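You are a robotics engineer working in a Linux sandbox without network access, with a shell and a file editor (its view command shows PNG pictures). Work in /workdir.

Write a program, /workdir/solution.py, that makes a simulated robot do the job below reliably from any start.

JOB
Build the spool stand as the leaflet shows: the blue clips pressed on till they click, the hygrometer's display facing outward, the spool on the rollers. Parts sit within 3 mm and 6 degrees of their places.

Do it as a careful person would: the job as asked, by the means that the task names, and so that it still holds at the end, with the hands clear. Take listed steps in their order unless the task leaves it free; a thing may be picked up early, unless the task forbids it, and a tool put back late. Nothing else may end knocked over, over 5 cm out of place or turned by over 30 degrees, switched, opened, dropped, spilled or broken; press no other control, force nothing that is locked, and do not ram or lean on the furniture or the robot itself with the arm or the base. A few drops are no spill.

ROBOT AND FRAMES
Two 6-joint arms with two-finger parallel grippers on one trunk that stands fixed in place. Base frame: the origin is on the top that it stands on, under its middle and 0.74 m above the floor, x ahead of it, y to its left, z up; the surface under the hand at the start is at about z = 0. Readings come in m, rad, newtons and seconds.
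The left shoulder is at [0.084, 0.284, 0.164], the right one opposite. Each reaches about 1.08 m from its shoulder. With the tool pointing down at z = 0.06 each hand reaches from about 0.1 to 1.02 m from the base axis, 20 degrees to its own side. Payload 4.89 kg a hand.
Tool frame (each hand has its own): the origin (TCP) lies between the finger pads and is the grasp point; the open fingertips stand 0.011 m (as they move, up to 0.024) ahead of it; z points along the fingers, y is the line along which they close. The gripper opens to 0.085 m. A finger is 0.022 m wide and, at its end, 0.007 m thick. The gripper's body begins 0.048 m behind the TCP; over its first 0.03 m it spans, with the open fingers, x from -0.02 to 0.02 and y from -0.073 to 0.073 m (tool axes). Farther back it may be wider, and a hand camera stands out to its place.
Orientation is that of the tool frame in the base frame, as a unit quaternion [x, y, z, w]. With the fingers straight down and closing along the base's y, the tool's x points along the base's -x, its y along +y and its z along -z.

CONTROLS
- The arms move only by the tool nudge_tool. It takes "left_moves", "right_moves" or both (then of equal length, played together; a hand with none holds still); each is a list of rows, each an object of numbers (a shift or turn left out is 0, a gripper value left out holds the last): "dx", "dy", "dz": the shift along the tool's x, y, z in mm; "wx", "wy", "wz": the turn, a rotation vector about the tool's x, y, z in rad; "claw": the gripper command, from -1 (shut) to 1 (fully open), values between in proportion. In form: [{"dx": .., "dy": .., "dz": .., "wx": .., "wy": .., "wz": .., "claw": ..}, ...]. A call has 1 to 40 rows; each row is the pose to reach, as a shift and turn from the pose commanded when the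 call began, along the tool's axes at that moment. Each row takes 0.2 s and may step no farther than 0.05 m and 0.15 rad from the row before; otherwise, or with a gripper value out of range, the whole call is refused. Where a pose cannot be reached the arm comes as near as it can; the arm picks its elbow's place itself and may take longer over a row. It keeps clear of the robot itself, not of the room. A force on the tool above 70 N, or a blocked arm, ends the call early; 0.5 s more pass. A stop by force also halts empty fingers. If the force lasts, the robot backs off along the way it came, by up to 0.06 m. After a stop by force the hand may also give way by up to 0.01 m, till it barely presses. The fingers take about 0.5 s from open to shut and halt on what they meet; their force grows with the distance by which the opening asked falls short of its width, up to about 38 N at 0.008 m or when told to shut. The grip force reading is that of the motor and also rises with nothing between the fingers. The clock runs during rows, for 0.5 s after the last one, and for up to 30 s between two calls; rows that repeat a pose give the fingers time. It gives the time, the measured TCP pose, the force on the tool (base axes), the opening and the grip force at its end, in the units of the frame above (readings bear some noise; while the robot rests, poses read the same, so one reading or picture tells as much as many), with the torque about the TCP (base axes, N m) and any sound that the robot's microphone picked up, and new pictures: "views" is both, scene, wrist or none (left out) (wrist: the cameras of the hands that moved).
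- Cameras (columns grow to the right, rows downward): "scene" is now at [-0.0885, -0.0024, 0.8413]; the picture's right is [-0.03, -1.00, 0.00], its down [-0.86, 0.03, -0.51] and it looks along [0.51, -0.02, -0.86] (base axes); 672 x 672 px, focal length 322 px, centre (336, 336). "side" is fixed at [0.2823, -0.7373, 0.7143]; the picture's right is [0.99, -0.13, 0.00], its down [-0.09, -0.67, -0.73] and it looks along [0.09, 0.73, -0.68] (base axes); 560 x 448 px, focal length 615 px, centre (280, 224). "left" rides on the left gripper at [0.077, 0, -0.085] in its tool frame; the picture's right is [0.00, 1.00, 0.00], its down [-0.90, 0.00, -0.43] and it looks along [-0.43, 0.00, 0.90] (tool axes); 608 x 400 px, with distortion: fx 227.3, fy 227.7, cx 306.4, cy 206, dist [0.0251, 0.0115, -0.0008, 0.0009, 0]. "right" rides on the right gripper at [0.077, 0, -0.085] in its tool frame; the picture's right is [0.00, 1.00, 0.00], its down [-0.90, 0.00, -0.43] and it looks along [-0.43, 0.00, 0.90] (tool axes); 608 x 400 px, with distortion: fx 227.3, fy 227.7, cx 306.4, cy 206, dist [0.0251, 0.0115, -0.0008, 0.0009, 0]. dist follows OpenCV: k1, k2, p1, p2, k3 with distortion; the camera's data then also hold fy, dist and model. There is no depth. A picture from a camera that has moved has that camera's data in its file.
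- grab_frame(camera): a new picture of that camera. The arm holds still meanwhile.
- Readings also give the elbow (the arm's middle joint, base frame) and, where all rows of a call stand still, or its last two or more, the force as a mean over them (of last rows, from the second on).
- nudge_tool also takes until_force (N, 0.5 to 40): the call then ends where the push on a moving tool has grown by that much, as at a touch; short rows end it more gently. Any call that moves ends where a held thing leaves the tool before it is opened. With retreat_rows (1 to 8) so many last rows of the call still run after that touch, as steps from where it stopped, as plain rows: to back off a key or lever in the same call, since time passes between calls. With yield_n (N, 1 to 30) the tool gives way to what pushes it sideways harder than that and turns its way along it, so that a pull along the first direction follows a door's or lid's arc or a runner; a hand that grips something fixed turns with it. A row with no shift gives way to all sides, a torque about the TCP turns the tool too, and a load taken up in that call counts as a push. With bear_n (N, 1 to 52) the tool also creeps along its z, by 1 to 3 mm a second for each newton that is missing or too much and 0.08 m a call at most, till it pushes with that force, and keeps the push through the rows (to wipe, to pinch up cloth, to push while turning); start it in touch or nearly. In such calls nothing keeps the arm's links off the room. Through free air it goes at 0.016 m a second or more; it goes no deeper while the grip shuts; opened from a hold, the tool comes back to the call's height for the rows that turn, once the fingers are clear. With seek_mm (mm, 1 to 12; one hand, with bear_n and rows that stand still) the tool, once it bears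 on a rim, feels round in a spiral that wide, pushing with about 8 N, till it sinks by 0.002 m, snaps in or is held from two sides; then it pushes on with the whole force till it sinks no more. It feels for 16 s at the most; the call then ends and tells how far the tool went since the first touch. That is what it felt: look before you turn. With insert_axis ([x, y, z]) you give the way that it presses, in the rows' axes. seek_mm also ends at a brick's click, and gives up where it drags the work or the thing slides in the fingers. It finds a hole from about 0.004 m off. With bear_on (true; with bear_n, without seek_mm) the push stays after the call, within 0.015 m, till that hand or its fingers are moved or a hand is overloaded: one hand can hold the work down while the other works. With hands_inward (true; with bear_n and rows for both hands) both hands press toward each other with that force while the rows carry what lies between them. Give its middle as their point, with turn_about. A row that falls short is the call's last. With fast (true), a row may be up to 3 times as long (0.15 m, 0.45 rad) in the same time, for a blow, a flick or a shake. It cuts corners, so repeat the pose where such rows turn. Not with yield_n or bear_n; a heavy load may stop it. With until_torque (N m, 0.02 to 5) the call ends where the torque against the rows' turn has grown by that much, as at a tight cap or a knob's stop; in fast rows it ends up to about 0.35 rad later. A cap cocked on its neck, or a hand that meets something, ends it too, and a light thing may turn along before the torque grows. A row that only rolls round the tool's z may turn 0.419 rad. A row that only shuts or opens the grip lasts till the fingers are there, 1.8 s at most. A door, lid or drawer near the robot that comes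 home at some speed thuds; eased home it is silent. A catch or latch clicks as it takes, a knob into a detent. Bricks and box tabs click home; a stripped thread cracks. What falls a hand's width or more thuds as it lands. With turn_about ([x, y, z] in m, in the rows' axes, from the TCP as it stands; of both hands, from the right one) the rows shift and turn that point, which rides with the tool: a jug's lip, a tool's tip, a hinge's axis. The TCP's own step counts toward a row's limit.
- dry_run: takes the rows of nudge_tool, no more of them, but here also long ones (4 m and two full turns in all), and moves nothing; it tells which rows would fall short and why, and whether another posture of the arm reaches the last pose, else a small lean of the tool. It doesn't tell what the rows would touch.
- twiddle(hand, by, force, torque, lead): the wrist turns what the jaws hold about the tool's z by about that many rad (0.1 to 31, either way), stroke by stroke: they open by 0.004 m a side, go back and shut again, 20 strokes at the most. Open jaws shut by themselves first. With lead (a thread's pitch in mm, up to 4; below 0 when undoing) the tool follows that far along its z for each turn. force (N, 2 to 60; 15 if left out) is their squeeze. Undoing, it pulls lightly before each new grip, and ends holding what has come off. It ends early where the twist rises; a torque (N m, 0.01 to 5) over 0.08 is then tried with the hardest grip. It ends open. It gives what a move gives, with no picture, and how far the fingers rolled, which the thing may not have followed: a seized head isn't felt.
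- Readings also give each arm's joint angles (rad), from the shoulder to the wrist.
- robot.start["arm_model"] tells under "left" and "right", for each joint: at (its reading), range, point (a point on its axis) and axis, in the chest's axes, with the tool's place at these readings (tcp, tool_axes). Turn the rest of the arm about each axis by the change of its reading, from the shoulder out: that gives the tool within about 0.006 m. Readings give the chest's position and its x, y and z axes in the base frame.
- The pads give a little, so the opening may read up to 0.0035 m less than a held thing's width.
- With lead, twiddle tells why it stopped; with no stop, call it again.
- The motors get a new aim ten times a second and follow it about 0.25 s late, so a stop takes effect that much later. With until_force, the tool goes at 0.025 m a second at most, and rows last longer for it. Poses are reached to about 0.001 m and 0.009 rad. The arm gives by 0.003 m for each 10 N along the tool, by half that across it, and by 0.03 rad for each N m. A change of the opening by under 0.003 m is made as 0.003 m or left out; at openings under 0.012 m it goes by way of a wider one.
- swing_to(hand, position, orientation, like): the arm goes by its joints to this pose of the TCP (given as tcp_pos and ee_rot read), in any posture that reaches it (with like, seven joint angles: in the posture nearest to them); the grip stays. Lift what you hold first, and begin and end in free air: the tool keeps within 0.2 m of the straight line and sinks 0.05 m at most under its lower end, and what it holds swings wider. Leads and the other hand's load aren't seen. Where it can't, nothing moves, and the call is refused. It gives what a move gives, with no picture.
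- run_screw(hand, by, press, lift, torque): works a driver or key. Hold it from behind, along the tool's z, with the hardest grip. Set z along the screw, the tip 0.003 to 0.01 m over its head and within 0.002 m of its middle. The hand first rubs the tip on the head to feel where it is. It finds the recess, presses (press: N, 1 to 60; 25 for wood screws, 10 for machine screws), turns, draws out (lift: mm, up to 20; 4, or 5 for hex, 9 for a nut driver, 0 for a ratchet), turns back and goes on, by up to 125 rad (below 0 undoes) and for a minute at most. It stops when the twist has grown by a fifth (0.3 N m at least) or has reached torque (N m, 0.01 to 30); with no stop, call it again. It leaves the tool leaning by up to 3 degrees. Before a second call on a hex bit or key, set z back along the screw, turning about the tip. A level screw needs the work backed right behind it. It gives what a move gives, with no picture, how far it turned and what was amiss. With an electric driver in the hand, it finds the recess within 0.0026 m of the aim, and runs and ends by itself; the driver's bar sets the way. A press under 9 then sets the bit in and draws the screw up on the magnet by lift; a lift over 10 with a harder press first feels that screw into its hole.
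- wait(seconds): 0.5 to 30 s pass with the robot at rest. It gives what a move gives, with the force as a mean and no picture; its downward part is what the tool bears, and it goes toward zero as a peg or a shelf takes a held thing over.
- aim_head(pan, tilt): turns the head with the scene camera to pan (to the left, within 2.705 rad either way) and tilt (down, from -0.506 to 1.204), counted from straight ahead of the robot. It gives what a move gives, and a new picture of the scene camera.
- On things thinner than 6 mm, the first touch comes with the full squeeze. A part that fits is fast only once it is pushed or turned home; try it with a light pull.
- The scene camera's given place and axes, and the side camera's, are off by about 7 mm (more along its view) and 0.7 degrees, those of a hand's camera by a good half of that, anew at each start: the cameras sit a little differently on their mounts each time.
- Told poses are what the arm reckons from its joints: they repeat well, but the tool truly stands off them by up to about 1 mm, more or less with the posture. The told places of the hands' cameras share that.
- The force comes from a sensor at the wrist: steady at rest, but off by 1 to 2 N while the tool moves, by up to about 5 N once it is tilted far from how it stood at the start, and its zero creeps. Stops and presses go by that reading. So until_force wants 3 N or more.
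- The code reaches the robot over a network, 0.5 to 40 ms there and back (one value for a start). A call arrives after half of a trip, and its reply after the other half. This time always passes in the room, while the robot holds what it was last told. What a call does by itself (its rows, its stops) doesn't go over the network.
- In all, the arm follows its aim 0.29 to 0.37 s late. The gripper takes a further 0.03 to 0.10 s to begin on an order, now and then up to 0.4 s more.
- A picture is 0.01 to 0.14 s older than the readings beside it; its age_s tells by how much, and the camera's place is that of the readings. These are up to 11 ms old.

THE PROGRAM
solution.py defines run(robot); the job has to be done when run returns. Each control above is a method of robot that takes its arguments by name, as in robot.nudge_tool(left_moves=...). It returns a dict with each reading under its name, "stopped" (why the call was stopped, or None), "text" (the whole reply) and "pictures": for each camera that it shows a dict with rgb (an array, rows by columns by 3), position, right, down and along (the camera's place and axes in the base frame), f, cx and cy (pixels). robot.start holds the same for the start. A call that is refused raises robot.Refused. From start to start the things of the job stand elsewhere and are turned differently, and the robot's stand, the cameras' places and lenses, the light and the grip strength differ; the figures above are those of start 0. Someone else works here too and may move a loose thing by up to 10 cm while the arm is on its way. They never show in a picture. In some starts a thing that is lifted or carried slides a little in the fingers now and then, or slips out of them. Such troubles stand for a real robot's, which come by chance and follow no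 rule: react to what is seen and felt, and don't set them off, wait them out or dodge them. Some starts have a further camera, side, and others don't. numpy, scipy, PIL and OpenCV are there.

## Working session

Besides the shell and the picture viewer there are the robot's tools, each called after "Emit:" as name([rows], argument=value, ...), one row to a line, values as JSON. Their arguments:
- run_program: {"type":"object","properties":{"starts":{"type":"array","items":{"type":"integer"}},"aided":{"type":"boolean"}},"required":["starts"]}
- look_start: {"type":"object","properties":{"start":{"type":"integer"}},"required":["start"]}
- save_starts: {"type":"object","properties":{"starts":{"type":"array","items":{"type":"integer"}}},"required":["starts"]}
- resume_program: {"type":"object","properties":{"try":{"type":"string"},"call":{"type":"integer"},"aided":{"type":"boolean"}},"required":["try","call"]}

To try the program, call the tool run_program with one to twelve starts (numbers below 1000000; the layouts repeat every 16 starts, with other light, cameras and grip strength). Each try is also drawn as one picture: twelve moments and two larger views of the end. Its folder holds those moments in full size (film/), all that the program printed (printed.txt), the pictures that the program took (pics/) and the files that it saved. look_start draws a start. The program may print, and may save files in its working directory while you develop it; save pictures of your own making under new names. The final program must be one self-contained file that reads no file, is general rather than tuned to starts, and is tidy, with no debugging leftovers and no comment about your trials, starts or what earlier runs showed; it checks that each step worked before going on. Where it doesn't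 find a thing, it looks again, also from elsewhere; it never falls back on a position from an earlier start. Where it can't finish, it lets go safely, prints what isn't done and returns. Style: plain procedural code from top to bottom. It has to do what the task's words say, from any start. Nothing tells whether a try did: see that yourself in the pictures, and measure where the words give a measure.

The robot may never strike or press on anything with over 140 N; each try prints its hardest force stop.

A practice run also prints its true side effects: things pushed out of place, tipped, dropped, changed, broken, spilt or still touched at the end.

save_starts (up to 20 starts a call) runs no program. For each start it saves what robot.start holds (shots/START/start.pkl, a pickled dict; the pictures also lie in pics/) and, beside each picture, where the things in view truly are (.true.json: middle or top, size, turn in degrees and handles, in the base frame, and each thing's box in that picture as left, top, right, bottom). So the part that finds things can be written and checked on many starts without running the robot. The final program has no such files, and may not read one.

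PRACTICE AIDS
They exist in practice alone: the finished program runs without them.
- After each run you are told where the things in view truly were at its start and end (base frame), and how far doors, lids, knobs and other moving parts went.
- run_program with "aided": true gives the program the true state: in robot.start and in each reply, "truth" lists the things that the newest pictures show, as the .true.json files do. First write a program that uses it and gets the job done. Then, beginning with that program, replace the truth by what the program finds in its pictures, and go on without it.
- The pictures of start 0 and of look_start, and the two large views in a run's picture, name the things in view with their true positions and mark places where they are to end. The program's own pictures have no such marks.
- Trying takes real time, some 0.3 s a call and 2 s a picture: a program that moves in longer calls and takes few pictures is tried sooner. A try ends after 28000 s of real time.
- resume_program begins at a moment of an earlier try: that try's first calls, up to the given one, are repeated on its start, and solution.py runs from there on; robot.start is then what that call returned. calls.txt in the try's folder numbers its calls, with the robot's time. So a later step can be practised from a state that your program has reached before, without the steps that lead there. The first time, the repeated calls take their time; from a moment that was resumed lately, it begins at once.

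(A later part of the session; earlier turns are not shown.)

```bash
cd /workdir && cat src/p2_arm.py src/p3_move.py
```

```text
# ---------------------------------------------------------------- arms

UPPER_ARM, FOREARM, SHOULDER_OFFSET, WRIST_OFFSET, WRIST_LINK, TOOL_LENGTH = 425, 392, 138, 134, 100, 242
CAMERA_PLACE = np.array([77.0, 0.0, -85.0])
CAMERA_AXIS = unit(np.array([-0.43, 0.0, 0.903]))


def read_arms(start):
    """Takes each arm's foot and joint ranges from the start's arm model."""
    for hand in HANDS:
        model = start["arm_model"][hand]
        foot = np.array(start["chest position"]) + np.array(model["point"][0]) @ np.array(start["chest axes"])
        STATE["foot", hand] = 1000 * foot
        STATE["range", hand] = np.delete(np.array(model["range"]), 2, axis=0) + [0.08, -0.08]
        STATE["mount", hand], STATE["offset", hand], STATE["load", hand] = np.eye(4), np.zeros(3), None
    note(start)
    for hand in HANDS:
        STATE["aim", hand] = STATE["tool", hand]


def note(reply):
    """Keeps the readings of a reply."""
    STATE["clicked"] = STATE.get("clicked") or "snap" in str(reply.get("heard"))
    for hand in HANDS:
        place = 1000 * np.array(reply[hand + "_tcp_pos"]) + STATE["offset", hand]
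        STATE["tool", hand] = pose(place, Rotation.from_quat(reply[hand + "_ee_rot"]).as_rotvec())
        STATE["gap", hand] = 1000 * reply[hand + "_finger_gap"]
        STATE["force", hand] = np.array(reply[hand + "_force"])
        STATE["joints", hand] = np.delete(reply[hand + "_joint angles"], 2)
        if STATE["load", hand]:
            STATE["load", hand]["part"]["pose"] = STATE["tool", hand] @ STATE["load", hand]["held"]


def joints_for(hand, T):
    """The six joint angles that put the tool at T with the elbow up, or None."""
    s = SIDE[hand]
    wrist = T[:3, 3] - TOOL_LENGTH * T[:3, 2] - STATE["foot", hand]
    radius = np.hypot(wrist[0], wrist[1])
    if radius < WRIST_OFFSET + 15:
        return None
    heading = np.arctan2(wrist[1], wrist[0]) + s * np.arcsin(WRIST_OFFSET / radius)
    R = pose(turn=-heading * Z)[:3, :3] @ T[:3, :3]
    roll = np.arccos(np.clip(-s * R[1, 2], -1, 1))
    pitch = np.arctan2(-R[0, 2], -R[2, 2])
    ahead = np.sqrt(radius ** 2 - WRIST_OFFSET ** 2) - WRIST_LINK * np.cos(pitch)
    up = wrist[2] + WRIST_LINK * np.sin(pitch)
    bend = (ahead ** 2 + up ** 2 - UPPER_ARM ** 2 - FOREARM ** 2) / (2 * UPPER_ARM * FOREARM)
    if abs(bend) > 0.96 or np.sin(roll) < 0.3:
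        return None
    elbow = np.arccos(bend)
    shoulder = np.arctan2(ahead, up) - np.arctan2(FOREARM * np.sin(elbow), UPPER_ARM + FOREARM * np.cos(elbow))
    tool_x = (pose(turn=pitch * Y) @ pose(turn=s * roll * X))[:3, :3].T @ R[:, 0]
    q = np.array([-s * heading, shoulder, elbow, shoulder + elbow - pitch, roll, np.arctan2(tool_x[2], -tool_x[0])])
    limits = STATE["range", hand]
    return q if np.all((q > limits[:, 0]) & (q < limits[:, 1])) else None


def links(hand, q):
    """The frames of shoulder, upper arm, forearm, wrist and tool at joint angles q."""
    s = SIDE[hand]
    shoulder = pose(STATE["foot", hand], -s * q[0] * Z)
    upper = shoulder @ pose(turn=q[1] * Y)
    fore = upper @ pose(UPPER_ARM * Z, q[2] * Y)
    wrist = fore @ pose(FOREARM * Z, -q[3] * Y)
    flange = wrist @ pose((WRIST_LINK, -s * WRIST_OFFSET, 0), s * q[4] * X) @ pose(turn=q[5] * Y)
    return shoulder, upper, fore, wrist, flange @ from_axes(-s * TOOL_LENGTH * Y, -s * Z, -s * Y)


def tool_at(hand, q):
    return links(hand, q)[-1]


def beads(a, b, radius):
    """Spheres (x, y, z, radius) that fill the capsule from a to b."""
    a, b = np.array(a, float), np.array(b, float)
    share = np.linspace(0, 1, 2 + int(np.linalg.norm(b - a) / (0.6 * radius)))[:, None]
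    return np.column_stack([a + share * (b - a), np.full(len(share), radius)])


def moved(T, spheres):
    return np.column_stack([apply(T, spheres[:, :3]), spheres[:, 3]])


def link_spheres(s):
    side = -s * Y
    return (np.vstack([beads(-164 * Z, -90 * Z, 72), beads(-90 * Z, 10 * Z, 62), beads(0 * Z, 155 * side, 62)]),
            np.vstack([beads(SHOULDER_OFFSET * side, SHOULDER_OFFSET * side + UPPER_ARM * Z, 54),
                       beads(UPPER_ARM * Z, 150 * side + UPPER_ARM * Z, 62)]),
            np.vstack([beads(7 * side, 7 * side + FOREARM * Z, 44), beads(FOREARM * Z - 15 * side, FOREARM * Z + 90 * side, 42)]),
            beads(WRIST_OFFSET * side - 30 * X, WRIST_OFFSET * side + 70 * X, 42),
            beads(-(TOOL_LENGTH + 25) * Z, -150 * Z, 42))


LINK_SPHERES = {hand: link_spheres(SIDE[hand]) for hand in HANDS}
HAND_SPHERES = np.vstack([beads(-150 * Z, -105 * Z, 40), beads((-18, -25, -82), (-18, 25, -82), 18),
                          beads((18, -25, -82), (18, 25, -82), 18), beads((0, -20, -69), (0, 20, -69), 21),
                          beads((82, -6, -95), (82, 6, -95), 27), beads((40, 0, -125), (75, 0, -110), 22)])
POLE = np.vstack([beads((-25, 0, 0), (-25, 0, 30), 55), beads((-25, 0, 60), (-190, 0, 850), 25)])


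def tip_depth(gap):
    """How far the fingertips stand ahead of the TCP at this opening."""
    return np.sqrt(57 ** 2 - (gap / 2 - 5.3) ** 2) - 32.3


def finger_spheres(gap):
    key = "fingers", round(gap)
    if key not in STATE:
        tip, half = tip_depth(gap), gap / 2
        pad = [(x, y, z, 0.3) for x in np.linspace(-10.7, 10.7, 7) for y in (0.3, 3.5, 6.7) for z in (-0.3, -3, -6, -10, -15, -21, -28, -37)]
        one = np.vstack([pad, beads((0, 7, -11), (0, 9, -36), 5), beads((-6, 12, -44), (6, 12, -44), 9),
                         beads((-11, 28, -48), (11, 28, -48), 9)]) + [0, half, tip, 0]
        for x in (-10, 10):
            one = np.vstack([one, beads((x, half + 28, tip - 50), (x, 55, -80), 10), beads((x, half + 11, tip - 48), (x, 16, -75), 9)])
        STATE[key] = np.vstack([one, one * [1, -1, 1, 1]])
    return STATE[key]


def arm_spheres(hand, q):
    """One array of spheres for each link, from the foot to the gripper's body and camera."""
    frames = links(hand, q)
    return [moved(T, spheres) for T, spheres in zip(frames, LINK_SPHERES[hand])] + [moved(frames[-1], HAND_SPHERES)]


def sphere_gap(a, b):
    square = (a[:, :3] ** 2).sum(1)[:, None] + (b[:, :3] ** 2).sum(1) - 2 * a[:, :3] @ b[:, :3].T
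    return (np.sqrt(np.maximum(square, 0)) - a[:, 3:] - b[:, 3]).min()


# ---------------------------------------------------------------- room to move

FAR, WALL, OPEN = 40, 740, 85


def box_gap(box, points):
    """The points' distances from a box, below 0 inside it."""
    out = np.maximum(box["low"] - points, points - box["high"])
    return np.linalg.norm(np.maximum(out, 0), axis=1) + np.minimum(out.max(1), 0)


def gap_to(kind, T, spheres):
    """The least distance from the spheres to a thing at T, FAR at the most."""
    local = (spheres[:, :3] - T[:3, 3]) @ T[:3, :3]
    near = box_gap(KINDS[kind], local) - spheres[:, 3] < FAR
    if not near.any():
        return FAR
    local, radii = local[near], spheres[near, 3]
    gaps = np.min([np.maximum(depth_in(piece, local).max(1), box_gap(piece, local)) for piece in KINDS[kind]["pieces"]], axis=0)
    gaps = np.max([gaps] + [-depth_in(hollow, local).max(1) for hollow in KINDS[kind].get("hollows", ())], axis=0)
    return min(FAR, (gaps - radii).min())


def room(hand, T, fingers, idle, obstacles):
    """With the tool at T: the gaps to the things, to the table and to the robot itself, all below 0 if out of reach.

    fingers are spheres in the tool's frame, and idle are the joint angles of the other arm.
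    """
    q = joints_for(hand, T)
    if q is None:
        return np.full(3, -99.0)
    shoulder, upper, fore, wrist, flange, body = arm_spheres(hand, q)
    fingers = moved(T, fingers)
    end = np.vstack([flange, body, fingers[fingers[:, 3] > 8], fingers[::25]])
    key = "idle", hand, *np.round(idle, 2)
    if key not in STATE:
        STATE[key] = np.vstack([POLE] + arm_spheres(OTHER[hand], idle))
    robot = min(sphere_gap(np.vstack([wrist, end]), np.vstack([shoulder, upper])), sphere_gap(body, fore),
                sphere_gap(np.vstack([upper, fore, wrist, end]), STATE[key]))
    spheres = np.vstack([np.vstack([upper, fore, wrist, flange]) + [0, 0, 0, 10], body + [0, 0, 0, 4], fingers])
    near = min([WALL - (spheres[:, 0] + spheres[:, 3]).max(), FAR] + [gap_to(one["kind"], one["pose"], spheres) for one in obstacles])
    return np.array([near, (spheres[:, 2] - spheres[:, 3]).min(), robot - 16])


def skin_spheres(kind):
    points = np.vstack([KINDS[kind]["edges"][::4, 0], KINDS[kind]["faces"][::3, 0]])
    return np.column_stack([points, np.ones(len(points))])


def grip_spheres(gap, kind, held):
    """Spheres in the tool's frame for the fingers and the part that they hold."""
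    return np.vstack([finger_spheres(gap), moved(held, skin_spheres(kind))])


def as_things_are(hand, gap):
    """The last three arguments of room for the hand with what it holds, the other arm being where it is."""
    load = STATE["load", hand]
    spheres = grip_spheres(STATE["gap", hand], load["part"]["kind"], load["held"]) if load else finger_spheres(gap)
    return spheres, STATE["joints", OTHER[hand]], others(load and load["part"])


def room_now(hand, T, gap=OPEN):
    return room(hand, T, *as_things_are(hand, gap))


# ---------------------------------------------------------------- moving

def rows_for(hand, poses, gap=None):
    """The poses as shifts and turns from the commanded pose; the turns run on past a half turn."""
    rows, last = [], np.zeros(3)
    for T in poses:
        step = inv(STATE["aim", hand]) @ T
        turn = rotvec(step)
        last = min((turn, turn - 2 * np.pi * unit(turn)), key=lambda choice: np.linalg.norm(choice - last))
        rows.append(dict(zip(("dx", "dy", "dz", "wx", "wy", "wz"), map(float, [*step[:3, 3], *last]))))
        if gap is not None:
            rows[-1]["claw"] = float(np.clip(2 * gap / OPEN - 1, -1, 1))
    return {hand + "_moves": rows}


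def send(hand, poses, gap=None, pressing=False, **options):
    """One call that moves a hand through the poses. It keeps track of the commanded pose and of the load."""
    try:
        reply = STATE["robot"].nudge_tool(**rows_for(hand, poses, gap), **options)
    except STATE["robot"].Refused as refusal:
        raise Trouble(f"a move was refused: {refusal}")
    note(reply)
    tool, load = STATE["tool", hand], STATE["load", hand]
    aim = min(poses, key=lambda T: distance(T, tool) + angle(T, tool)) if reply["stopped"] else poses[-1]
    lead = inv(tool) @ aim
    STATE["aim", hand] = aim if pressing and not reply["stopped"] else tool @ pose(lead[:3, 3].clip(-0.55, 0.55), rotvec(lead).clip(-0.005, 0.005))
    if load and STATE["gap", hand] < load["width"] - 5:
        STATE["load", hand], load["part"]["fell"] = None, True
        lose(load["part"])
        raise Trouble(f"the {load['part']['kind']} left the fingers")
    return reply


def lose(thing):
    thing["last"], thing["seat"] = middle_of(thing["kind"], thing["pose"]), None
    set_pose(thing, None)


def straight(A, B, step=35):
    count = int(np.ceil(max(distance(A, B) / step, angle(A, B) / 7)))
    return [between(A, B, (i + 1) / count) for i in range(count)]


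def sweep(hand, A, B):
    """The poses on the way from A to B by the joints, or None."""
    a, b = joints_for(hand, A), joints_for(hand, B)
    if a is None or b is None:
        return None
    rough = [tool_at(hand, q) for q in np.linspace(a, b, 9)]
    count = int(np.ceil(8 * max(max(distance(*pair) / 35, angle(*pair) / 7) for pair in zip(rough, rough[1:]))))
    return [tool_at(hand, q) for q in np.linspace(a, b, count + 1)[1:]]


def follow(hand, poses, gap=None, **options):
    """Moves through the poses and comes to rest. Tells whether the hand got through unhindered."""
    poses = poses + [poses[-1] if poses else STATE["aim", hand]] * 2
    while poses:
        count = len(list(itertools.takewhile(lambda T: angle(STATE["aim", hand], T) < 100, poses[:40])))
        if send(hand, poses[:count], gap, **options)["stopped"] or distance(STATE["tool", hand], poses[count - 1]) > 8:
            return False
        poses = poses[count:]
    return True


def slide(hand, T, step=12, gap=None, **options):
    return follow(hand, straight(STATE["aim", hand], T, step), gap, **options)


def set_gap(hand, gap):
    send(hand, [STATE["aim", hand]] * 3, gap)


def reachable(hand, poses):
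    """Asks the robot whether its arm can pass through the poses."""
    fewer = poses[::-1 - len(poses) // 40][::-1]
    try:
        return not poses or "fall short" not in STATE["robot"].dry_run(**rows_for(hand, fewer))["text"]
    except STATE["robot"].Refused:
        return False


def ways_to(hand, A, B):
    """Paths from A to B, the plainest first, each as its rise, its crossing and its descent."""
    if distance(A, B) < 60 and angle(A, B) < 25:
        yield straight(A, B, 15), [], []
    rng = np.random.default_rng(0)
    middles = [[]] + [[pose((rng.uniform(300, 520), SIDE[hand] * rng.uniform(-50, 450), rng.uniform(220, 420)))
                       @ spin(Z, rng.uniform(-120, 120)) @ DOWN] for _ in range(25)]
    for middle in middles:
        for height in (0, 120, 160, 200, 250, 320) if not middle else (0, 160, 260):
            stops = [raised(A, max(0, height - A[2, 3]))] + middle + [raised(B, max(0, height - B[2, 3]))]
            legs = [sweep(hand, *pair) for pair in zip(stops, stops[1:])]
            if None not in legs:
                yield straight(A, stops[0], 25), sum(legs, []), straight(stops[-1], B, 25)


def clear_ways(hand, A, B, *setting):
    """The paths from A to B that keep clear of everything and cross above the small things."""
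    need = np.minimum(np.minimum(room(hand, A, *setting), room(hand, B, *setting)) - 1, [12, 10, 6])
    above = np.maximum(need, [need[0], 80 if distance(A, B) > 60 else 0, need[2]])
    for rise, crossing, descent in ways_to(hand, A, B):
        if (all(np.all(room(hand, T, *setting) >= above) for T in crossing[2:-2][::-1])
                and all(np.all(room(hand, T, *setting) >= need) for T in rise + crossing[:2] + crossing[2:][-2:] + descent)):
            yield rise + crossing + descent


def travel(hand, T, gap=OPEN):
    """Takes the hand to T by a clear path. Tells whether there was one."""
    for way in clear_ways(hand, STATE["aim", hand], T, *as_things_are(hand, gap)):
        if reachable(hand, way):
            require(follow(hand, way, None if STATE["load", hand] else gap), f"the {hand} hand was held up on its way")
            return True
    return False


def parked(hand, choice=0):
    """Where an idle hand waits: out to the side, or high up ahead."""
    s = SIDE[hand]
    return [pose((250, s * 760, 330)) @ spin(Z, s * 80) @ DOWN, pose((470, s * 330, 480)) @ DOWN][choice]


def take_turn(hand, choice=0):
    """Gets the other hand out of this one's way."""
    idle = OTHER[hand]
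    if distance(STATE["tool", idle], parked(idle, choice)) > 10:
        if choice:
            take_turn(idle)
        require(travel(idle, parked(idle, choice)), f"the {idle} hand cannot get out of the way")
```

```bash
cd /workdir && cat src/p7_job.py
```

```text
# ---------------------------------------------------------------- handling parts

def lower(hand, T, force, step=0.7):
    """Lets the hand sink towards T and a little past it, till it feels the force. Gives the height above T at the touch, or None."""
    top = STATE["aim", hand][2, 3] - T[2, 3]
    heights = np.linspace(top, -4, int(np.clip((top + 4) / step, 2, 38)))
    touched = send(hand, [raised(T, height) for height in [*heights[1:], -4, -4]], until_force=force)["stopped"]
    return STATE["tool", hand][2, 3] - T[2, 3] if touched else None


def rise(hand, height):
    require(slide(hand, raised(STATE["aim", hand], height)), f"the {hand} hand cannot rise")


def refit(thing, views, freedom, least=0.35):
    """Corrects a thing's pose a little, provided that the last of the pictures bears it out."""
    T = refine(thing, thing["pose"], views, freedom, (3, 2, 1.5, 1.5))
    require(agreement(thing, T, views[-1:]) > least, f"the {thing['kind']} is not where it was")
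    set_pose(thing, T)


def pick(part, plan, views):
    """Takes the part as planned and lifts it."""
    hand, grasp, name = plan["hand"], plan["grasp"], part["kind"]
    part["tried"].append((hand, id(grasp)))
    take_turn(hand, plan["park"])
    require(travel(hand, raised(part["pose"] @ grasp["tool"], HOVER), grasp["opening"]), f"there is no way to the {name}")
    views = [view for view in views if view["hand"] == hand] + [look(hand)]
    freedom = (2, 2, 0.05 if floor_of(name, part["pose"]) < 0.5 else 0.7, 0.01, 0.01, 2)
    refit(part, views, freedom)
    T = part["pose"] @ grasp["tool"]
    follow(hand, straight(STATE["aim", hand], raised(T, HOVER - 8)) + straight(raised(T, HOVER - 8), T, 4), until_force=5)
    require(distance(STATE["tool", hand], T) < 2.5, f"the fingers met something on the way to the {name}")
    refit(part, views[-1:] + [look(hand)], freedom, 0.15)
    set_gap(hand, 0)
    if abs(STATE["gap", hand] + 0.5 - grasp["width"]) > 3:
        set_gap(hand, grasp["opening"])
        raise Trouble(f"the fingers did not close squarely on the {name}")
    held = inv(STATE["tool", hand]) @ part["pose"]
    held = aligned(held, grasp["axis"], Y * np.sign(held[1, :3] @ grasp["axis"]), grasp["point"])
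    STATE["clicked"] = False
    STATE["load", hand] = {"part": part, "held": pose(-Y * apply(held, grasp["point"])) @ held, "width": grasp["width"],
                           "park": plan["park"], "troubles": 0, "slid": False}
    rise(hand, HOVER)


def refit_load(hand, view):
    """Finds how the part lies in the fingers now, and notes if it has slid."""
    load, tool = STATE["load", hand], STATE["tool", hand]
    part, axes, name = load["part"], tool[:3, :3], load["part"]["kind"]
    kept = refine(part, part["pose"], [view], (0.6, 0.4, 0.6, 0.2, 0.5, 0.2), (3, 3, 2, 1.5), axes)
    sight = unit(middle_of(name, kept) - camera(view)[:3, 3])
    fits = [(max(agreement(part, kept, [view], 3) + 0.1, 0.65), kept)]
    for dx, dz, degrees in itertools.product((0, -5, 5), (0, 6, 12), (0, -12, 12)):
        T = tool @ pose((dx, 0, dz)) @ spin_about(Z * 15, Y, degrees) @ load["held"]
        T = refine(part, T, [view], (5, 0.3, 5, 0.2, 10, 0.2), (8, 5, 3, 2, 1.5), axes)
        T = T if name != "spool" else pose(T[:3, 3] - kept[:3, 3]) @ kept
        fit, shift = agreement(part, T, [view], 3), middle_of(name, T) - middle_of(name, kept)
        # One picture says little about the distance along the line of sight.
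        plain = np.linalg.norm(shift - 0.72 * (shift @ sight) * sight) > 2.4 or angle(T, kept) * KINDS[name]["radius"] > 240
        fits.append((fit, T) if plain else (fit + 0.05, kept))
    best = max(fits, key=lambda entry: entry[0])[1]
    load["held"], load["slid"], part["pose"] = inv(tool) @ best, load["slid"] or best is not kept, best


def release(hand):
    load, STATE["load", hand] = STATE["load", hand], None
    set_gap(hand, load["width"] + 8)
    rise(hand, HOVER - 15)


def handiest(hand, targets):
    """Of these poses for the held part, the index of the one that suits the hand best, or None."""
    load, costs = STATE["load", hand], []
    for target in targets:
        tool = target @ inv(load["held"])
        q = joints_for(hand, tool) if lean(tool) < MOST_LEAN + 10 else None
        costs.append(np.inf if q is None else lean(tool) / 5 + abs(q - STATE["joints", hand]).max() + tightness(
            hand, STATE["joints", OTHER[hand]], load["part"], raised(target, 2.5), load["held"], load["width"], load["width"] + 8, 1.2))
    return np.argmin(costs) if min(costs, default=np.inf) < np.inf else None


def peck(hand, target, entry):
    """Lowers the held part lightly onto the target from just above the rim. Gives the height at which it touches."""
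    T, now = target @ inv(STATE["load", hand]["held"]), STATE["aim", hand]
    clear = raised(now, max(0, T[2, 3] + entry + 2.5 - now[2, 3]))
    follow(hand, straight(now, clear, 8) + straight(clear, raised(T, entry + 2.5), 4), until_force=6)
    height = lower(hand, T, 3.5)
    if height is not None and 2.5 < height < entry - 3:
        height = lower(hand, T, 10)
    require(height is not None, "the part met nothing in its place")
    return height


def insert(hand, seats, entry):
    """Lowers the held part into its seat. Where it meets the rim instead, it tries a little to the side."""
    load, base = STATE["load", hand], things("base")[0]
    name = load["part"]["kind"]
    take_turn(hand, load["park"])
    choice = handiest(hand, [base["pose"] @ seat for seat in seats])
    require(choice is not None, f"the {name} cannot be seated as it is held")
    for attempt in range(32):
        if attempt % 8 == 0:
            above = raised(base["pose"] @ seats[choice] @ inv(load["held"]), entry + 25)
            require(travel(hand, above), f"there is no way to the {name}'s place")
            view = look(hand)
            refit_load(hand, view)
            require(name != "clip" or not load["slid"], "the clip has slid in the fingers")
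            refit(base, [view], (1, 1, 0.01, 0.01, 0.01, 0.5))
            home = base["pose"] @ seats[choice]
            require(handiest(hand, [home]) is not None, f"the {name} cannot be seated as it is held")
            if load["slid"] and name != "spool":
                require(abs(peck(hand, home @ pose(4 * Y), entry) - entry) < 3, f"the {name} is not held as it seems")
        aside = apply(spin(Z, 137.5 * attempt), 0.3 * np.sqrt(attempt) * X) * ([1.2, 0, 0] if name == "clip" else 1)
        if peck(hand, home @ pose(aside) @ spin(Z, 0.06 * np.sqrt(attempt) * np.sin(attempt)), entry) < 4.2:
            return release(hand)
    raise Trouble(f"the {name} does not go into its place")


def set_down(hand, rest):
    """Stands the held part on the table in this pose."""
    load = STATE["load", hand]
    require(travel(hand, raised(rest @ inv(load["held"]), 30)), f"there is no way to put the {load['part']['kind']} down")
    refit_load(hand, look(hand))
    T = rest @ inv(load["held"])
    follow(hand, straight(STATE["aim", hand], raised(T, 8), 4), until_force=5)
    height = lower(hand, T, 3.5)
    require(height is None or height < 6, f"something is in the way of the {load['part']['kind']}")
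    release(hand)


def press(clip, home):
    """Pushes a clip down with the shut fingertips, harder and harder, till it clicks."""
    place = apply(home, (0, 0, 12 + tip_depth(0)))
    choices = [(hand, pose(place) @ spin(Z, yaw) @ DOWN) for hand in HANDS for yaw in range(0, 360, 30)]
    choices = [(abs(joints_for(hand, T) - STATE["joints", hand]).max() + 0.01 * distance(STATE["tool", hand], T), hand, T) for hand, T in choices
               if np.all(room(hand, T, finger_spheres(0), joints_for(OTHER[hand], parked(OTHER[hand])), others(clip)) > [3, 3, 6])]
    require(choices, "no hand can press the clip")
    _, hand, T = min(choices, key=lambda choice: choice[0])
    take_turn(hand)
    require(travel(hand, raised(T, 25), 0), "there is no way to press the clip")
    slide(hand, raised(T, 9))
    height = lower(hand, T, 4)
    require(height is not None and height < 4, "the clip does not sit in its notch")
    rest_force = STATE["force", hand][2]
    for depth in np.arange(3, 36, 2.5):
        if not STATE["clicked"] and STATE["force", hand][2] - rest_force < 52:
            send(hand, [raised(T, height - depth)] * 2, pressing=True)
    slide(hand, raised(T, 40))
    require(STATE["clicked"], "the clip did not click")


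# ---------------------------------------------------------------- the job

def seated(part, home, views):
    """Whether the pictures show the part at home, a display facing outward."""
    name = part["kind"]
    home = raised(home, 1 if name == "clip" else 0)
    T = refine(part, home, views, (1, 1, 3, 2, 2, 2))
    if KINDS[name].get("display") and (right_way_round(part, T, views) is not T or sum(panel_votes(part, T, view).sum() for view in views) < 10):
        return False
    return agreement(part, T, views) > GOOD_FIT and unlike(name, T, home) < 2.8


def fetch(name, seat):
    """Picks up a part for this seat and gives it. One that cannot be seated from where it lies is first put elsewhere."""
    base = things("base")[0]
    for _ in range(4):
        for thing in THINGS:
            if thing["pose"] is None and thing["seat"] is None:
                inspect(thing)
        part = min((part for part in things(name) if part["seat"] is None), key=lambda part: distance(part["pose"], base["pose"] @ seat))
        views = inspect(part)
        check_around(middle_of(name, part["pose"]), views)
        homes = [base["pose"] @ twin for twin in twins(name, seat)]
        if unlike(name, part["pose"], homes[0]) < 6 and seated(part, homes[0], views):
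            return part
        plan = plan_move(part, part["pose"], homes)
        if plan:
            pick(part, plan, views)
            return part
        plan, rest = plan_detour(part, homes)
        require(plan, f"the {name} cannot be grasped where it lies")
        pick(part, plan, views)
        set_down(plan["hand"], rest)
    raise Trouble(f"the {name} cannot be turned the right way up")


def do_step(name, seat, entry):
    base = things("base")[0]
    part = loads()[0] if loads() else fetch(name, seat)
    for hand in HANDS:
        if STATE["load", hand]:
            insert(hand, twins(name, seat), entry)
            home = base["pose"] @ seat
            views = close_views(name, home, 2) if KINDS[name].get("display") else [look(hand)]
            require(name == "clip" and STATE["clicked"] or seated(part, home, views), f"the {name} is not seen in its place")
    if name == "clip" and not STATE["clicked"]:
        press(part, base["pose"] @ seat)
    part["seat"], STATE["clicked"] = seat, False
    set_pose(base, base["pose"])


def open_steps():
    return [step for step in STEPS if not any(part["seat"] is step[1] for part in THINGS)]


def put_away(hand):
    """Stands the held part on a bare spot of the table."""
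    part = STATE["load", hand]["part"]
    take_turn(hand)
    rests = [resting(part["kind"], up, yaw, spot) for spot in free_spots(part) for up in KINDS[part["kind"]]["ups"] for yaw in range(0, 360, 45)]
    choice = handiest(hand, rests)
    require(choice is not None, f"there is no place to put the {part['kind']} down")
    set_down(hand, rests[choice])


def recover():
    """After a trouble: lifts the hands clear, makes sure of the base, and puts down a part that gave trouble twice."""
    for hand in HANDS:
        if room_now(hand, STATE["aim", hand], STATE["gap", hand])[:2].min() < 15:
            rise(hand, 45)
    for hand in HANDS:
        if STATE["load", hand]:
            STATE["load", hand]["troubles"] += 1
            inspect(things("base")[0])
            if STATE["load", hand]["troubles"] > 1 or STATE["load", hand]["slid"]:
                put_away(hand)


def review():
    """Looks at the stand from all round, and opens the steps again whose parts are gone from their places."""
    base = things("base")[0]
    spots = [apply(base["pose"], (x, 0, 40)) for x in (-40, 40, -40, 40)]
    views = look_at(hand_for(base["pose"][:3, 3]), spots, 250)
    if not views or is_gone(base, views):
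        inspect(base)
    else:
        for part in riders(base):
            if is_gone(part, views) and not seated(part, part["pose"], close_views(part["kind"], part["pose"], 3)):
                lose(part)
    return not open_steps()


def build():
    """Takes the open steps in their order, and after a trouble gets back to a known state and goes on."""
    upset = False
    for _ in range(len(STEPS) + MOST_TROUBLES):
        try:
            if upset:
                recover()
            upset = False
            if open_steps():
                do_step(*open_steps()[0])
            elif review():
                return
        except Trouble as problem:
            print("Trying again:", problem)
            upset = True


def let_go(hand):
    """Puts down what the hand holds, on a bare spot if it can, else on whatever lies below it."""
    try:
        put_away(hand)
    except Trouble:
        if STATE["load", hand]:
            part = STATE["load", hand]["part"]
            lower(hand, raised(STATE["aim", hand], -floor_of(part["kind"], part["pose"])), 4)
            release(hand)


def run(robot):
    STATE.clear()
    STATE["robot"] = robot
    read_arms(robot.start)
    for _ in range(3):
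        try:
            THINGS.clear()
            survey()
        except Trouble as problem:
            print("Looking again:", problem)
        else:
            build()
            break
    for hand in sorted(HANDS, key=lambda hand: not STATE["load", hand]):
        try:
            if STATE["load", hand]:
                let_go(hand)
            take_turn(OTHER[hand])
        except Trouble as problem:
            print("Cannot clear the hands:", problem)
    print("Not done: " + ", ".join(name for name, _, _ in open_steps()) if open_steps() else "The spool stand is built.")
```

```bash
cd /workdir && cat src/p4_vision.py
```

```text
# ---------------------------------------------------------------- pictures

def view_of(hand, picture):
    """A hand camera's picture without distortion, with its colours as compared with the wood of the table."""
    lens = np.array([[picture["f"], 0, picture["cx"]], [0, picture["fy"], picture["cy"]], [0, 0, 1]])
    height, width = picture["rgb"].shape[:2]
    across, down = cv2.initUndistortRectifyMap(lens, np.array(picture["dist"], float), None, lens, (width, height), cv2.CV_32FC1)
    rgb = cv2.remap(picture["rgb"].astype(np.float32), across, down, cv2.INTER_CUBIC).clip(0, 255)
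    turn = Rotation.from_matrix(np.column_stack([picture["right"], picture["down"], picture["along"]])).as_rotvec()
    view = {"hand": hand, "told": pose(1000 * np.array(picture["position"]), turn), "focal": lens.diagonal()[:2], "centre": lens[:2, 2],
            "rgb": cv2.GaussianBlur(rgb, (0, 0), 0.5), "free": (across > 1) & (down > 1) & (across < width - 2) & (down < height - 2)}
    view["free"] &= ~finger_mask(view)
    arms = arm_spheres(hand, STATE["joints", hand])[:3] + arm_spheres(OTHER[hand], STATE["joints", OTHER[hand]])
    view["robot"] = np.vstack([POLE] + arms)[::2] + [0, 0, 0, 8]
    view["loads"] = [(part, part["pose"]) for part in loads()]
    red, green, blue = np.log(cv2.GaussianBlur(rgb, (0, 0), 0.8) + 4).transpose(2, 0, 1)
    tones = np.dstack([red - green, blue - green, (red + green + blue) / 3])
    if ("wood", hand) not in STATE:
        table = pixels(view, np.mgrid[100:500:8, -500:500:8, 0:1].reshape(3, -1).T)
        STATE["wood", hand] = np.median(sample(tones, table[sample(scene_mask(view), table) > 0.99]), axis=0)
    view["tones"] = tones - STATE["wood", hand].astype(np.float32)
    return view


def camera(view):
    return pose(STATE["offset", view["hand"]]) @ view["told"] @ STATE["mount", view["hand"]]


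def pixels(view, points):
    local = apply(inv(camera(view)), points)
    return local[..., :2] / np.maximum(local[..., 2:], 1) * view["focal"] + view["centre"]


def sample(image, spots):
    """The image's values at these pixels, zero outside it."""
    flat = np.clip(spots.reshape(-1, 2), -9, 9999).astype(np.float32)
    padded = np.pad(flat, ((0, 256 - len(flat) % 256), (0, 0))).reshape(-1, 256, 2)
    values = cv2.remap(np.asarray(image, np.float32), padded, None, cv2.INTER_LINEAR)
    return values.reshape(-1, *image.shape[2:])[:len(flat)].reshape(spots.shape[:-1] + image.shape[2:])


def in_sight(view, spots):
    return sample(view["free"], spots) > 0.99


def outline_mask(view, clouds, grow):
    """The pixels that the convex hulls of these point clouds cover."""
    mask = np.zeros(view["free"].shape, np.uint8)
    for cloud in clouds:
        ahead = apply(inv(camera(view)), cloud)[:, 2]
        if ahead.max() > 20:
            a, b = cloud[ahead > 10, None], cloud[None, ahead <= 10]
            share = (ahead[ahead > 10, None] - 10) / (ahead[ahead > 10, None] - ahead[None, ahead <= 10])
            seen = np.vstack([a[:, 0], (a + share[..., None] * (b - a)).reshape(-1, 3)])
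            cv2.fillConvexPoly(mask, cv2.convexHull(pixels(view, seen).round().astype(np.int32)), 1)
    return cv2.dilate(mask, np.ones((2 * grow + 1,) * 2, np.uint8)) > 0


def thing_mask(view, thing, grow):
    return outline_mask(view, [apply(thing["pose"], piece["corners"]) for piece in KINDS[thing["kind"]]["pieces"]], grow)


def finger_mask(view):
    """The pixels that show the hand's own fingers."""
    hand = view["hand"]
    half, tip = STATE["gap", hand] / 2, tip_depth(STATE["gap", hand])
    boxes = [[((-38, 38), (-45, 45), (-100, -70))], [((-20, 20), (-20, 20), (-100, -50))],
             [((-11, 11), (half, half + 7), (tip - 38, tip))],
             [((-8, 8), (half, half + 11), (tip - 8, tip - 7)), ((-14, 14), (half + 2, half + 33), (tip - 50, tip - 44))],
             [((-20, 20), (half + 1, half + 32), (tip - 56, tip - 46)), ((-20, 20), (6, 72), (-90, -70))]]
    clouds = [np.array([corner for box in group for corner in itertools.product(*box)]) for group in boxes]
    clouds = [apply(STATE["tool", hand], cloud * [1, s, 1]) for cloud in clouds for s in (1, -1)]
    return outline_mask(view, clouds, 2 if ("calibrated", hand) in STATE else 7)


def scene_mask(view):
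    """The pixels that show neither the robot nor what it holds."""
    if "scene" not in view:
        ball = unit(np.array([way for way in itertools.product((-1, 0, 1), repeat=3) if any(way)]))
        clouds = [sphere[:3] + ball * sphere[3] for sphere in view["robot"]]
        clouds += [apply(T, KINDS[part["kind"]]["corners"]) for part, T in view["loads"]]
        view["scene"] = view["free"] & ~outline_mask(view, clouds, 5)
    return view["scene"]


def colour_map(view, colour):
    """How well each pixel has this colour, from 0 to 1."""
    if colour not in view:
        red, blue, light = view["tones"].transpose(2, 0, 1)
        pale = np.minimum(0.3 * blue - 0.45 * red - 0.075, 0.3 - 0.5 * np.hypot(red + 0.15, blue - 0.27))
        margin = {"blue": np.minimum(blue - 0.5, -0.3 - red) * 2,
                  "orange": np.minimum(red - 0.33, 0.1 - blue) * 3,
                  "green": np.minimum(-0.22 - red, -0.5 * red - 0.15 - blue) * 3,
                  "yellow": np.minimum(-0.38 - blue, 0.3 - abs(red)) * 3,
                  "black": np.minimum(-0.62 - light, 2 * pale + 0.2) * 2,
                  "display": np.minimum((light + 0.62) * 4, (-0.04 - red) * 10),
                  "grey": np.minimum(pale * 8, light + 1.2),
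                  "white": np.minimum(pale * 8 + np.clip(light, 0, 1), (light + 0.45) * 2),
                  "spool": np.maximum(np.minimum(pale * 8, (light + 0.45) * 2), np.minimum(blue - 0.5, red + 0.15) * 3)}[colour]
        view[colour] = np.clip(margin + 0.5, 0, 1)
    return view[colour]


def hidden(eye, points, kind, T):
    """Which of the points a thing at T hides from the eye."""
    eye, rays = apply(inv(T), eye), apply(inv(T), points) - apply(inv(T), eye)
    lengths = np.linalg.norm(rays, axis=1)
    to_middle = KINDS[kind]["middle"] - eye
    near = np.flatnonzero(np.linalg.norm(np.cross(rays, to_middle), axis=1) < KINDS[kind]["radius"] * lengths)
    result = np.zeros(len(points), bool)
    for piece in KINDS[kind]["pieces"] if len(near) else ():
        slope = rays[near] @ piece["planes"][:, :3].T + 1e-9
        meets = -(depth_in(piece, eye) + 0.05) / slope
        enters, leaves = np.where(slope < 0, meets, 0).max(1), np.where(slope > 0, meets, 9).min(1)
        result[near] |= (enters < leaves) & (enters < 1 - 0.4 / lengths[near])
    return result


def visible(view, thing, T, points):
    """Which of these points of a thing at T the picture shows."""
    eye = camera(view)[:3, 3]
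    rays, centres = points - eye, view["robot"][:, :3] - eye
    along = np.clip(unit(rays) @ centres.T, 0, np.linalg.norm(rays, axis=1)[:, None])
    misses = np.sum(centres ** 2, 1) - 2 * along * (unit(rays) @ centres.T) + along ** 2 > view["robot"][:, 3] ** 2
    shown = in_sight(view, pixels(view, points)) & misses.all(1)
    solids = [(other, other["pose"]) for other in blockers(thing)] + [(part, T @ part["seat"]) for part in riders(thing)]
    for solid, U in [(thing, T)] + solids + [load for load in view["loads"] if load[0] is not thing]:
        shown[shown] = ~hidden(eye, points[shown], solid["kind"], U)
    return shown


def blockers(thing):
    return [other for other in others(thing, *loads(), *riders(thing)) if other["kind"] != "leaflet"]


def face_pixels(view, thing, T, rows, facing=0.25):
    """The pixels of those of a thing's face samples that the picture shows, and not too much aslant."""
    points, normals = apply(T, rows[:, 0]), rows[:, 1] @ T[:3, :3].T
    points = points[np.sum(unit(camera(view)[:3, 3] - points) * normals, 1) > facing]
    return pixels(view, points[visible(view, thing, T, points)])


# ---------------------------------------------------------------- fitting shapes to pictures

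def find_edges(view, thing, T, reach):
    """Looks across each edge of a thing at T for the edge in the picture.

    Gives the edges' points, their normals in the picture, how far off they were found, the weight of
    each find and whether it belongs to the outline. A long reach goes by the thing's colour alone.
    """
    kind = KINDS[thing["kind"]]
    point, way, first, second = (kind["edges"] @ T[:3, :3].T).transpose(1, 0, 2)
    point = point + T[:3, 3]
    sight = camera(view)[:3, 3] - point
    a, b, bend = np.sum(sight * first, 1) > 0, np.sum(sight * second, 1) > 0, np.sum(first * second, 1)
    outline = (a != b) | (a & (bend > 0.9999))
    use = a != b if reach > 3 else outline | (a & b & (bend < 0.8))
    use[use] = visible(view, thing, T, point[use])
    point, spot = point[use], pixels(view, point[use])
    along = unit(pixels(view, point + 0.1 * way[use]) - spot)
    normal = along[:, ::-1] * [1, -1]
    outward = pixels(view, point + 0.1 * (first + second)[use]) - spot
    normal *= np.where(np.sum(normal * outward, 1) < 0, -1, 1)[:, None]
    offsets = np.arange(-reach - 1, reach + 1.01, 0.25)
    image = 60 * colour_map(view, kind["colour"])[..., None].repeat(3, 2) if reach > 3 else view["rgb"]
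    lines = spot[:, None] + offsets[:, None] * normal[:, None]
    profile = np.mean([sample(image, lines + side * along[:, None]) for side in (-1, 0, 1)], axis=0)
    change = profile[:, :-4] - profile[:, 4:]
    slope = np.maximum(change[..., 0], 0) if reach > 3 else np.linalg.norm(change, axis=2)
    slope *= in_sight(view, lines[:, 2:-2])
    left, here, right, offsets = slope[:, :-2], slope[:, 1:-1], slope[:, 2:], offsets[3:-3]
    peaks = here * ((here >= left) & (here >= right) & (left > 0) & (right > 0))
    best = np.arange(len(point)), np.argmax(peaks * np.exp(-0.5 * (offsets / reach) ** 2), axis=1)
    shift = offsets[best[1]] + 0.125 * np.clip((left - right)[best] / np.minimum((left - 2 * here + right)[best], -1e-6), -1, 1)
    return point, normal, shift, np.clip((peaks[best] - 4) / 14, 0, 1), outline[use]


def edge_equations(view, thing, T, reach, pivot):
    """Each edge's offset in pixels, its weight, and its change with the thing's pose and the hand's calibration."""
    point, normal, shift, weight, _ = find_edges(view, thing, T, reach)
    C = camera(view)
    local = apply(inv(C), point)
    normal = normal * view["focal"]
    pull = np.column_stack([normal, -np.sum(normal * local[:, :2], 1) / local[:, 2]]) / local[:, 2:]
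    world = pull @ C[:3, :3].T
    axes = pivot[:3, :3]
    slopes = np.hstack([world @ axes, np.cross(point - pivot[:3, 3], world) @ axes, -pull, -np.cross(local, pull), -world])
    return shift, weight, slopes


def refine(thing, T, views, freedom, reaches=(3, 2, 1.5), axes=np.eye(3), calibrate=False):
    """Moves T till the thing's edges lie on those of the pictures.

    freedom is how far it may be off along and about the axes, in mm and degrees. With calibrate, the
    mount of the views' camera and the offset of its hand's readings are fitted too.
    """
    spread = np.array([*freedom, *([4, 4, 4, 0.6, 0.6, 0.6, 1.5, 1.5, 1.5] if calibrate else [1e-5] * 9)], float)
    spread[[3, 4, 5, 9, 10, 11]] *= np.pi / 180
    total = np.zeros(15)
    for reach in reaches:
        pivot = pose(middle_of(thing["kind"], T))
        pivot[:3, :3] = axes
        shift, weight, slopes = (np.concatenate(part) for part in zip(*[edge_equations(view, thing, T, reach, pivot) for view in views]))
        step, slopes = np.zeros(15), slopes * spread
        for scale in (1, 0.5, 0.3, 0.25, 0.25):
            trust = weight / (1 + ((shift - slopes @ step) / (scale * reach)) ** 2) * (0.3 if reach <= 3 else 0.1)
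            step = np.linalg.solve(slopes.T @ (slopes * trust[:, None]) + np.eye(15), slopes.T @ (trust * shift) - total)
        total += step
        step = step * spread
        T = pivot @ pose(step[:3], step[3:6]) @ inv(pivot) @ T
        if calibrate:
            hand = views[0]["hand"]
            STATE["mount", hand] = STATE["mount", hand] @ pose(step[6:9], step[9:12])
            STATE["offset", hand] = STATE["offset", hand] + step[12:]
    return T


def agreement(thing, T, views, upright=0):
    """How well the pictures bear out a thing at T, from 0 to 1, by its colour and by its outline.

    upright is the extra weight of edges that tell how high in the picture the thing is.
    """
    kind = KINDS[thing["kind"]]
    colours, found, wanted = [], 0, 3
    facing = 0.5 if kind["colour"] == "black" else 0.25  # Seen aslant, black faces mirror their surroundings.
    for view in views:
        colours += list(sample(colour_map(view, kind["colour"]), face_pixels(view, thing, T, kind["faces"], facing)))
        calibrated = ("calibrated", view["hand"]) in STATE
        point, normal, shift, weight, outline = find_edges(view, thing, T, 3 if calibrated else 8)
        slack = np.hypot(1, 0.85 * view["focal"][0] / np.linalg.norm(point - camera(view)[:3, 3], axis=1)) if calibrated else 6
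        share = outline * (1 + upright * normal[:, 1] ** 2)
        found, wanted = found + share @ (np.minimum(2 * weight, 1) * np.exp(-(shift / slack) ** 2)), wanted + share.sum()
    return min(1, sum(colours) / (len(colours) + 3) / 0.7) * found / wanted


def panel_votes(thing, T, view):
    """For each visible point of the panels of a thing at T, from -1 to 1, whether it looks like a panel."""
    kind = KINDS[thing["kind"]]
    patches = face_pixels(view, thing, T, kind["patches"], 0.3)
    if kind.get("display"):
        return 2 * sample(colour_map(view, "display"), patches) - 1
    red = kind["shade"] * np.log(view["rgb"][..., 0] + 4)
    body = sample(red, face_pixels(view, thing, T, kind["faces"]))
    return np.clip((sample(red, patches) - np.percentile(body, 35)) / 0.3 - 1, -1, 1) if len(body) > 10 else np.zeros(0)


def right_way_round(thing, T, views):
    """Of the poses that share T's outline, the one whose panels lie where the pictures show them."""
    kind = KINDS[thing["kind"]]
    if not len(kind["patches"]):
        return T
    choices = [T] + [T @ spin_about(kind["middle"], axis, 180) for axis in (Z, Y, X)]
    choices = [U for U in choices if thing["fell"] or U[2, 2] > -0.5]
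    return max(choices, key=lambda U: sum(panel_votes(thing, U, view).sum() for view in views) + 6 * (U is T))


def levelled(thing, T, views, reaches):
    """Fits the pose of a thing that lies flat, on the table or on something else."""
    name = thing["kind"]
    T = aligned(T, up_of(T), Z, KINDS[name]["middle"])
    on_table = floor_of(name, T) < 2.5
    T = raised(T, -floor_of(name, T)) if on_table else T
    return refine(thing, T, views, (8, 8, 0.05 if on_table else 3, 0.01, 0.01, 10), reaches)


def settle(thing, T, views):
    """Fits a rough pose to the pictures. Gives the poses that may be right, each with its likelihood."""
    name = thing["kind"]
    if KINDS[name].get("flat"):
        T = refine(thing, T, views, (15, 15, 0.01, 0.01, 0.01, 15), (8, 5, 3, 2, 1.5))
        return [(refine(thing, right_way_round(thing, T, views), views, (5, 5, 0.01, 0.01, 0.01, 5)), 1)]
    U = top_up(name, refine(thing, T, views, (15, 15, 8, 10, 10, 15), (8, 5, 3, 2)))
    U = top_up(name, refine(thing, U, views, (5, 5, 5, 8, 8, 8), (3, 2)))
    poses = [(levelled(thing, U, views, (3, 2, 1.5)), 1), (levelled(thing, T, views, (3, 3, 3, 2, 1.5)), 0.97)]
    if U[2, :3] @ up_of(U) < np.cos(np.radians(3 + 130 / KINDS[name]["radius"])):
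        outline = moved(U, skin_spheres(name))
        poses += [(U, 0.9)] if any(gap_to(other["kind"], other["pose"], outline) < 2 for other in others(thing)) else []
    return [(right_way_round(thing, U, views), likelihood) for U, likelihood in poses]


def evidence(view, thing):
    """For each pixel, 1 where it speaks for the thing, -1 where against, and 0 where it cannot tell."""
    colour = KINDS[thing["kind"]]["colour"]
    votes = (2 * colour_map(view, colour) - 1) * scene_mask(view)
    if colour == "black":
        votes[(votes < 0) & ((view["tones"][..., 2] < -0.3) | (colour_map(view, "display") > 0.9))] *= 0.3
    pale = ("white", "grey", "black", "spool")
    for other in others(thing, *loads()):
        kind = KINDS[other["kind"]]
        alike = kind["colour"] == colour or other["kind"] in ("leaflet", "spool") or (kind["colour"] in pale and colour in pale)
        if kind["colour"] and (other["kind"], colour) not in (("base", "black"), ("base", "white")):
            votes[thing_mask(view, other, 2) & (alike | (votes < 0) & (other["kind"] != "base"))] = 0
    return votes


def occupancy(views, votes, points):
    """How much the pictures together speak for each point being filled by the thing."""
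    total, count = 0, 0.7
    for view, image in zip(views, votes):
        values = sample(image, pixels(view, points))
        total, count = total + values, count + abs(values)
    return total / count


def rough_poses(thing, views, votes, spot, ups, floors):
    """For each up and floor, the few resting poses near a spot that fill the thing's colour best."""
    name = thing["kind"]
    kind, grain = KINDS[name], KINDS[name]["grain"]
    point, _, first, second = kind["edges"][np.sum(kind["edges"][:, 2] * kind["edges"][:, 3], 1) < 0.8].transpose(1, 0, 2)
    chosen = np.linspace(0, len(point) - 1, 90).astype(int)
    inner, outer = (point - 0.6 * grain * (first + second))[chosen], (point + 1.2 * grain * (first + second))[chosen]
    half = int(kind["radius"] / grain) + 15
    top = max(floors) + max(abs(up) @ (kind["high"] - kind["low"]) for up in ups)
    cells = np.mgrid[-half:half + 1, -half:half + 1, -5:int(top / grain) + 5].transpose(1, 2, 3, 0)
    origin = np.array([spot[0], spot[1], 0])
    volume = occupancy(views, votes, origin + grain * cells).ravel()
    strides = np.array([cells.shape[1] * cells.shape[2], cells.shape[2], 1])
    shifts = np.array(list(itertools.product(range(-12, 13), range(-12, 13), [0])))
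    starts = ((shifts - cells[0, 0, 0]) @ strides)[:, None]
    ranked = []
    for up, floor in itertools.product(ups, floors):
        found, best = [], []
        for yaw in range(0, 360, 10 if kind["radius"] < 50 else 6):
            T = resting(name, up, yaw, np.zeros(2), floor)
            score = [volume[starts + (apply(T, cloud) / grain).round().astype(int) @ strides].mean(1) for cloud in (inner, outer)]
            score = score[0] - 0.6 * score[1]
            found.append((score.max(), pose(origin + grain * shifts[score.argmax()]) @ T))
        for score, T in sorted(found, key=lambda entry: -entry[0]):
            if (len(best) < 3 and all(unlike(name, T, U) > 2.5 * grain for _, U in best)
                    and all(unlike(name, T, U) > grain for _, U in ranked)):
                best.append((score, T))
        ranked += best
    most = max(score for score, _ in ranked)
    return [T for score, T in ranked if score >= most - 0.45]


def unlike(kind, A, B):
    """How far the outlines of a thing at A and at B lie apart."""
    a, b = apply(A, KINDS[kind]["corners"]), apply(B, KINDS[kind]["corners"])
    return np.linalg.norm(a[:, None] - b, axis=2).min(1).max()


def possible(thing, T):
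    """1 if a thing at T would be clear of the table, the robot's feet and the other things, else 0.4."""
    solid = np.vstack([[*middle_of(thing["kind"], T), 5], moved(T, skin_spheres(thing["kind"]))])
    feet = np.vstack([POLE] + [arm_spheres(hand, STATE["joints", hand])[0] for hand in HANDS])
    clear = all(gap_to(other["kind"], other["pose"], solid) > -3.4 for other in others(thing, *riders(thing)) if KINDS[other["kind"]]["colour"])
    return 1 if clear and floor_of(thing["kind"], T) > -4 and sphere_gap(solid[:1], feet) > 0 else 0.4


def best_pose(thing, views, guesses):
    """Settles each guess and gives the best pose with its agreement."""
    fits = [(U, likelihood * possible(thing, U) * agreement(thing, U, views)) for T in guesses for U, likelihood in settle(thing, T, views)]
    return max(fits, key=lambda fit: fit[1])


def likely_spots(thing, views, votes, heights):
    """The middles of the patches over the table where the pictures agree on the thing's colour, best first."""
    grain = max(3, KINDS[thing["kind"]]["grain"])
    cells = np.mgrid[-60:WALL:grain, -650:650:grain, 0:1].transpose(1, 2, 3, 0)[:, :, 0]
    heat = np.max([cv2.GaussianBlur(occupancy(views, votes, cells + Z * height), (0, 0), 0.8) for height in heights], axis=0)
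    count, labels = cv2.connectedComponents((heat > 0.15).astype(np.uint8))
    patches = sorted((labels == i for i in range(1, count)), key=lambda patch: -(heat[patch] ** 3).sum())
    return [np.average(cells[patch], axis=0, weights=heat[patch]) for patch in patches[:5]]


def floors_at(thing, spot):
    """The heights at which a thing near the spot may rest: on the table, in a slot or on another thing."""
    column = beads(np.append(spot[:2], 0), np.append(spot[:2], 80), KINDS[thing["kind"]]["radius"] / 2)
    under = [other for other in blockers(thing) if gap_to(other["kind"], other["pose"], column) < 0]
    tops = [apply(other["pose"], KINDS[other["kind"]]["corners"])[:, 2].max() for other in under]
    return {0, *[2 * round(top / 2) for top in tops], *[KINDS[thing["kind"]].get("stands", 6) for _ in under]}


def detect(thing, views, as_laid_out=False):
    """Searches the pictures for the thing, in any resting pose or as at the start, and notes its pose if it is there."""
    kind = KINDS[thing["kind"]]
    as_laid_out = as_laid_out or kind.get("flat")
    ups, floors = (kind["ups"][:1], [kind.get("stands", 0)]) if as_laid_out else (kind["ups"], [0, 18, 60])
    votes = [evidence(view, thing) for view in views]
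    heights = {floor + abs(up) @ (kind["high"] - kind["low"]) / 2 for up in ups for floor in floors}
    found = []
    for spot in likely_spots(thing, views, votes, heights):
        showing = [i for i, view in enumerate(views) if in_sight(view, pixels(view, spot))]
        showing = sorted(showing, key=lambda i: np.linalg.norm(camera(views[i])[:3, 3] - spot))[:5]
        if len(showing) > 1 and all(score < SURE_FIT for _, score in found):
            near = [views[i] for i in showing]
            guesses = rough_poses(thing, near, [votes[i] for i in showing], spot, ups, floors if as_laid_out else floors_at(thing, spot))
            found.append(best_pose(thing, near, guesses))
    T, score = max(found, key=lambda entry: entry[1], default=(None, 0))
    if score > GOOD_FIT:
        set_pose(thing, T)
    return score > GOOD_FIT
```

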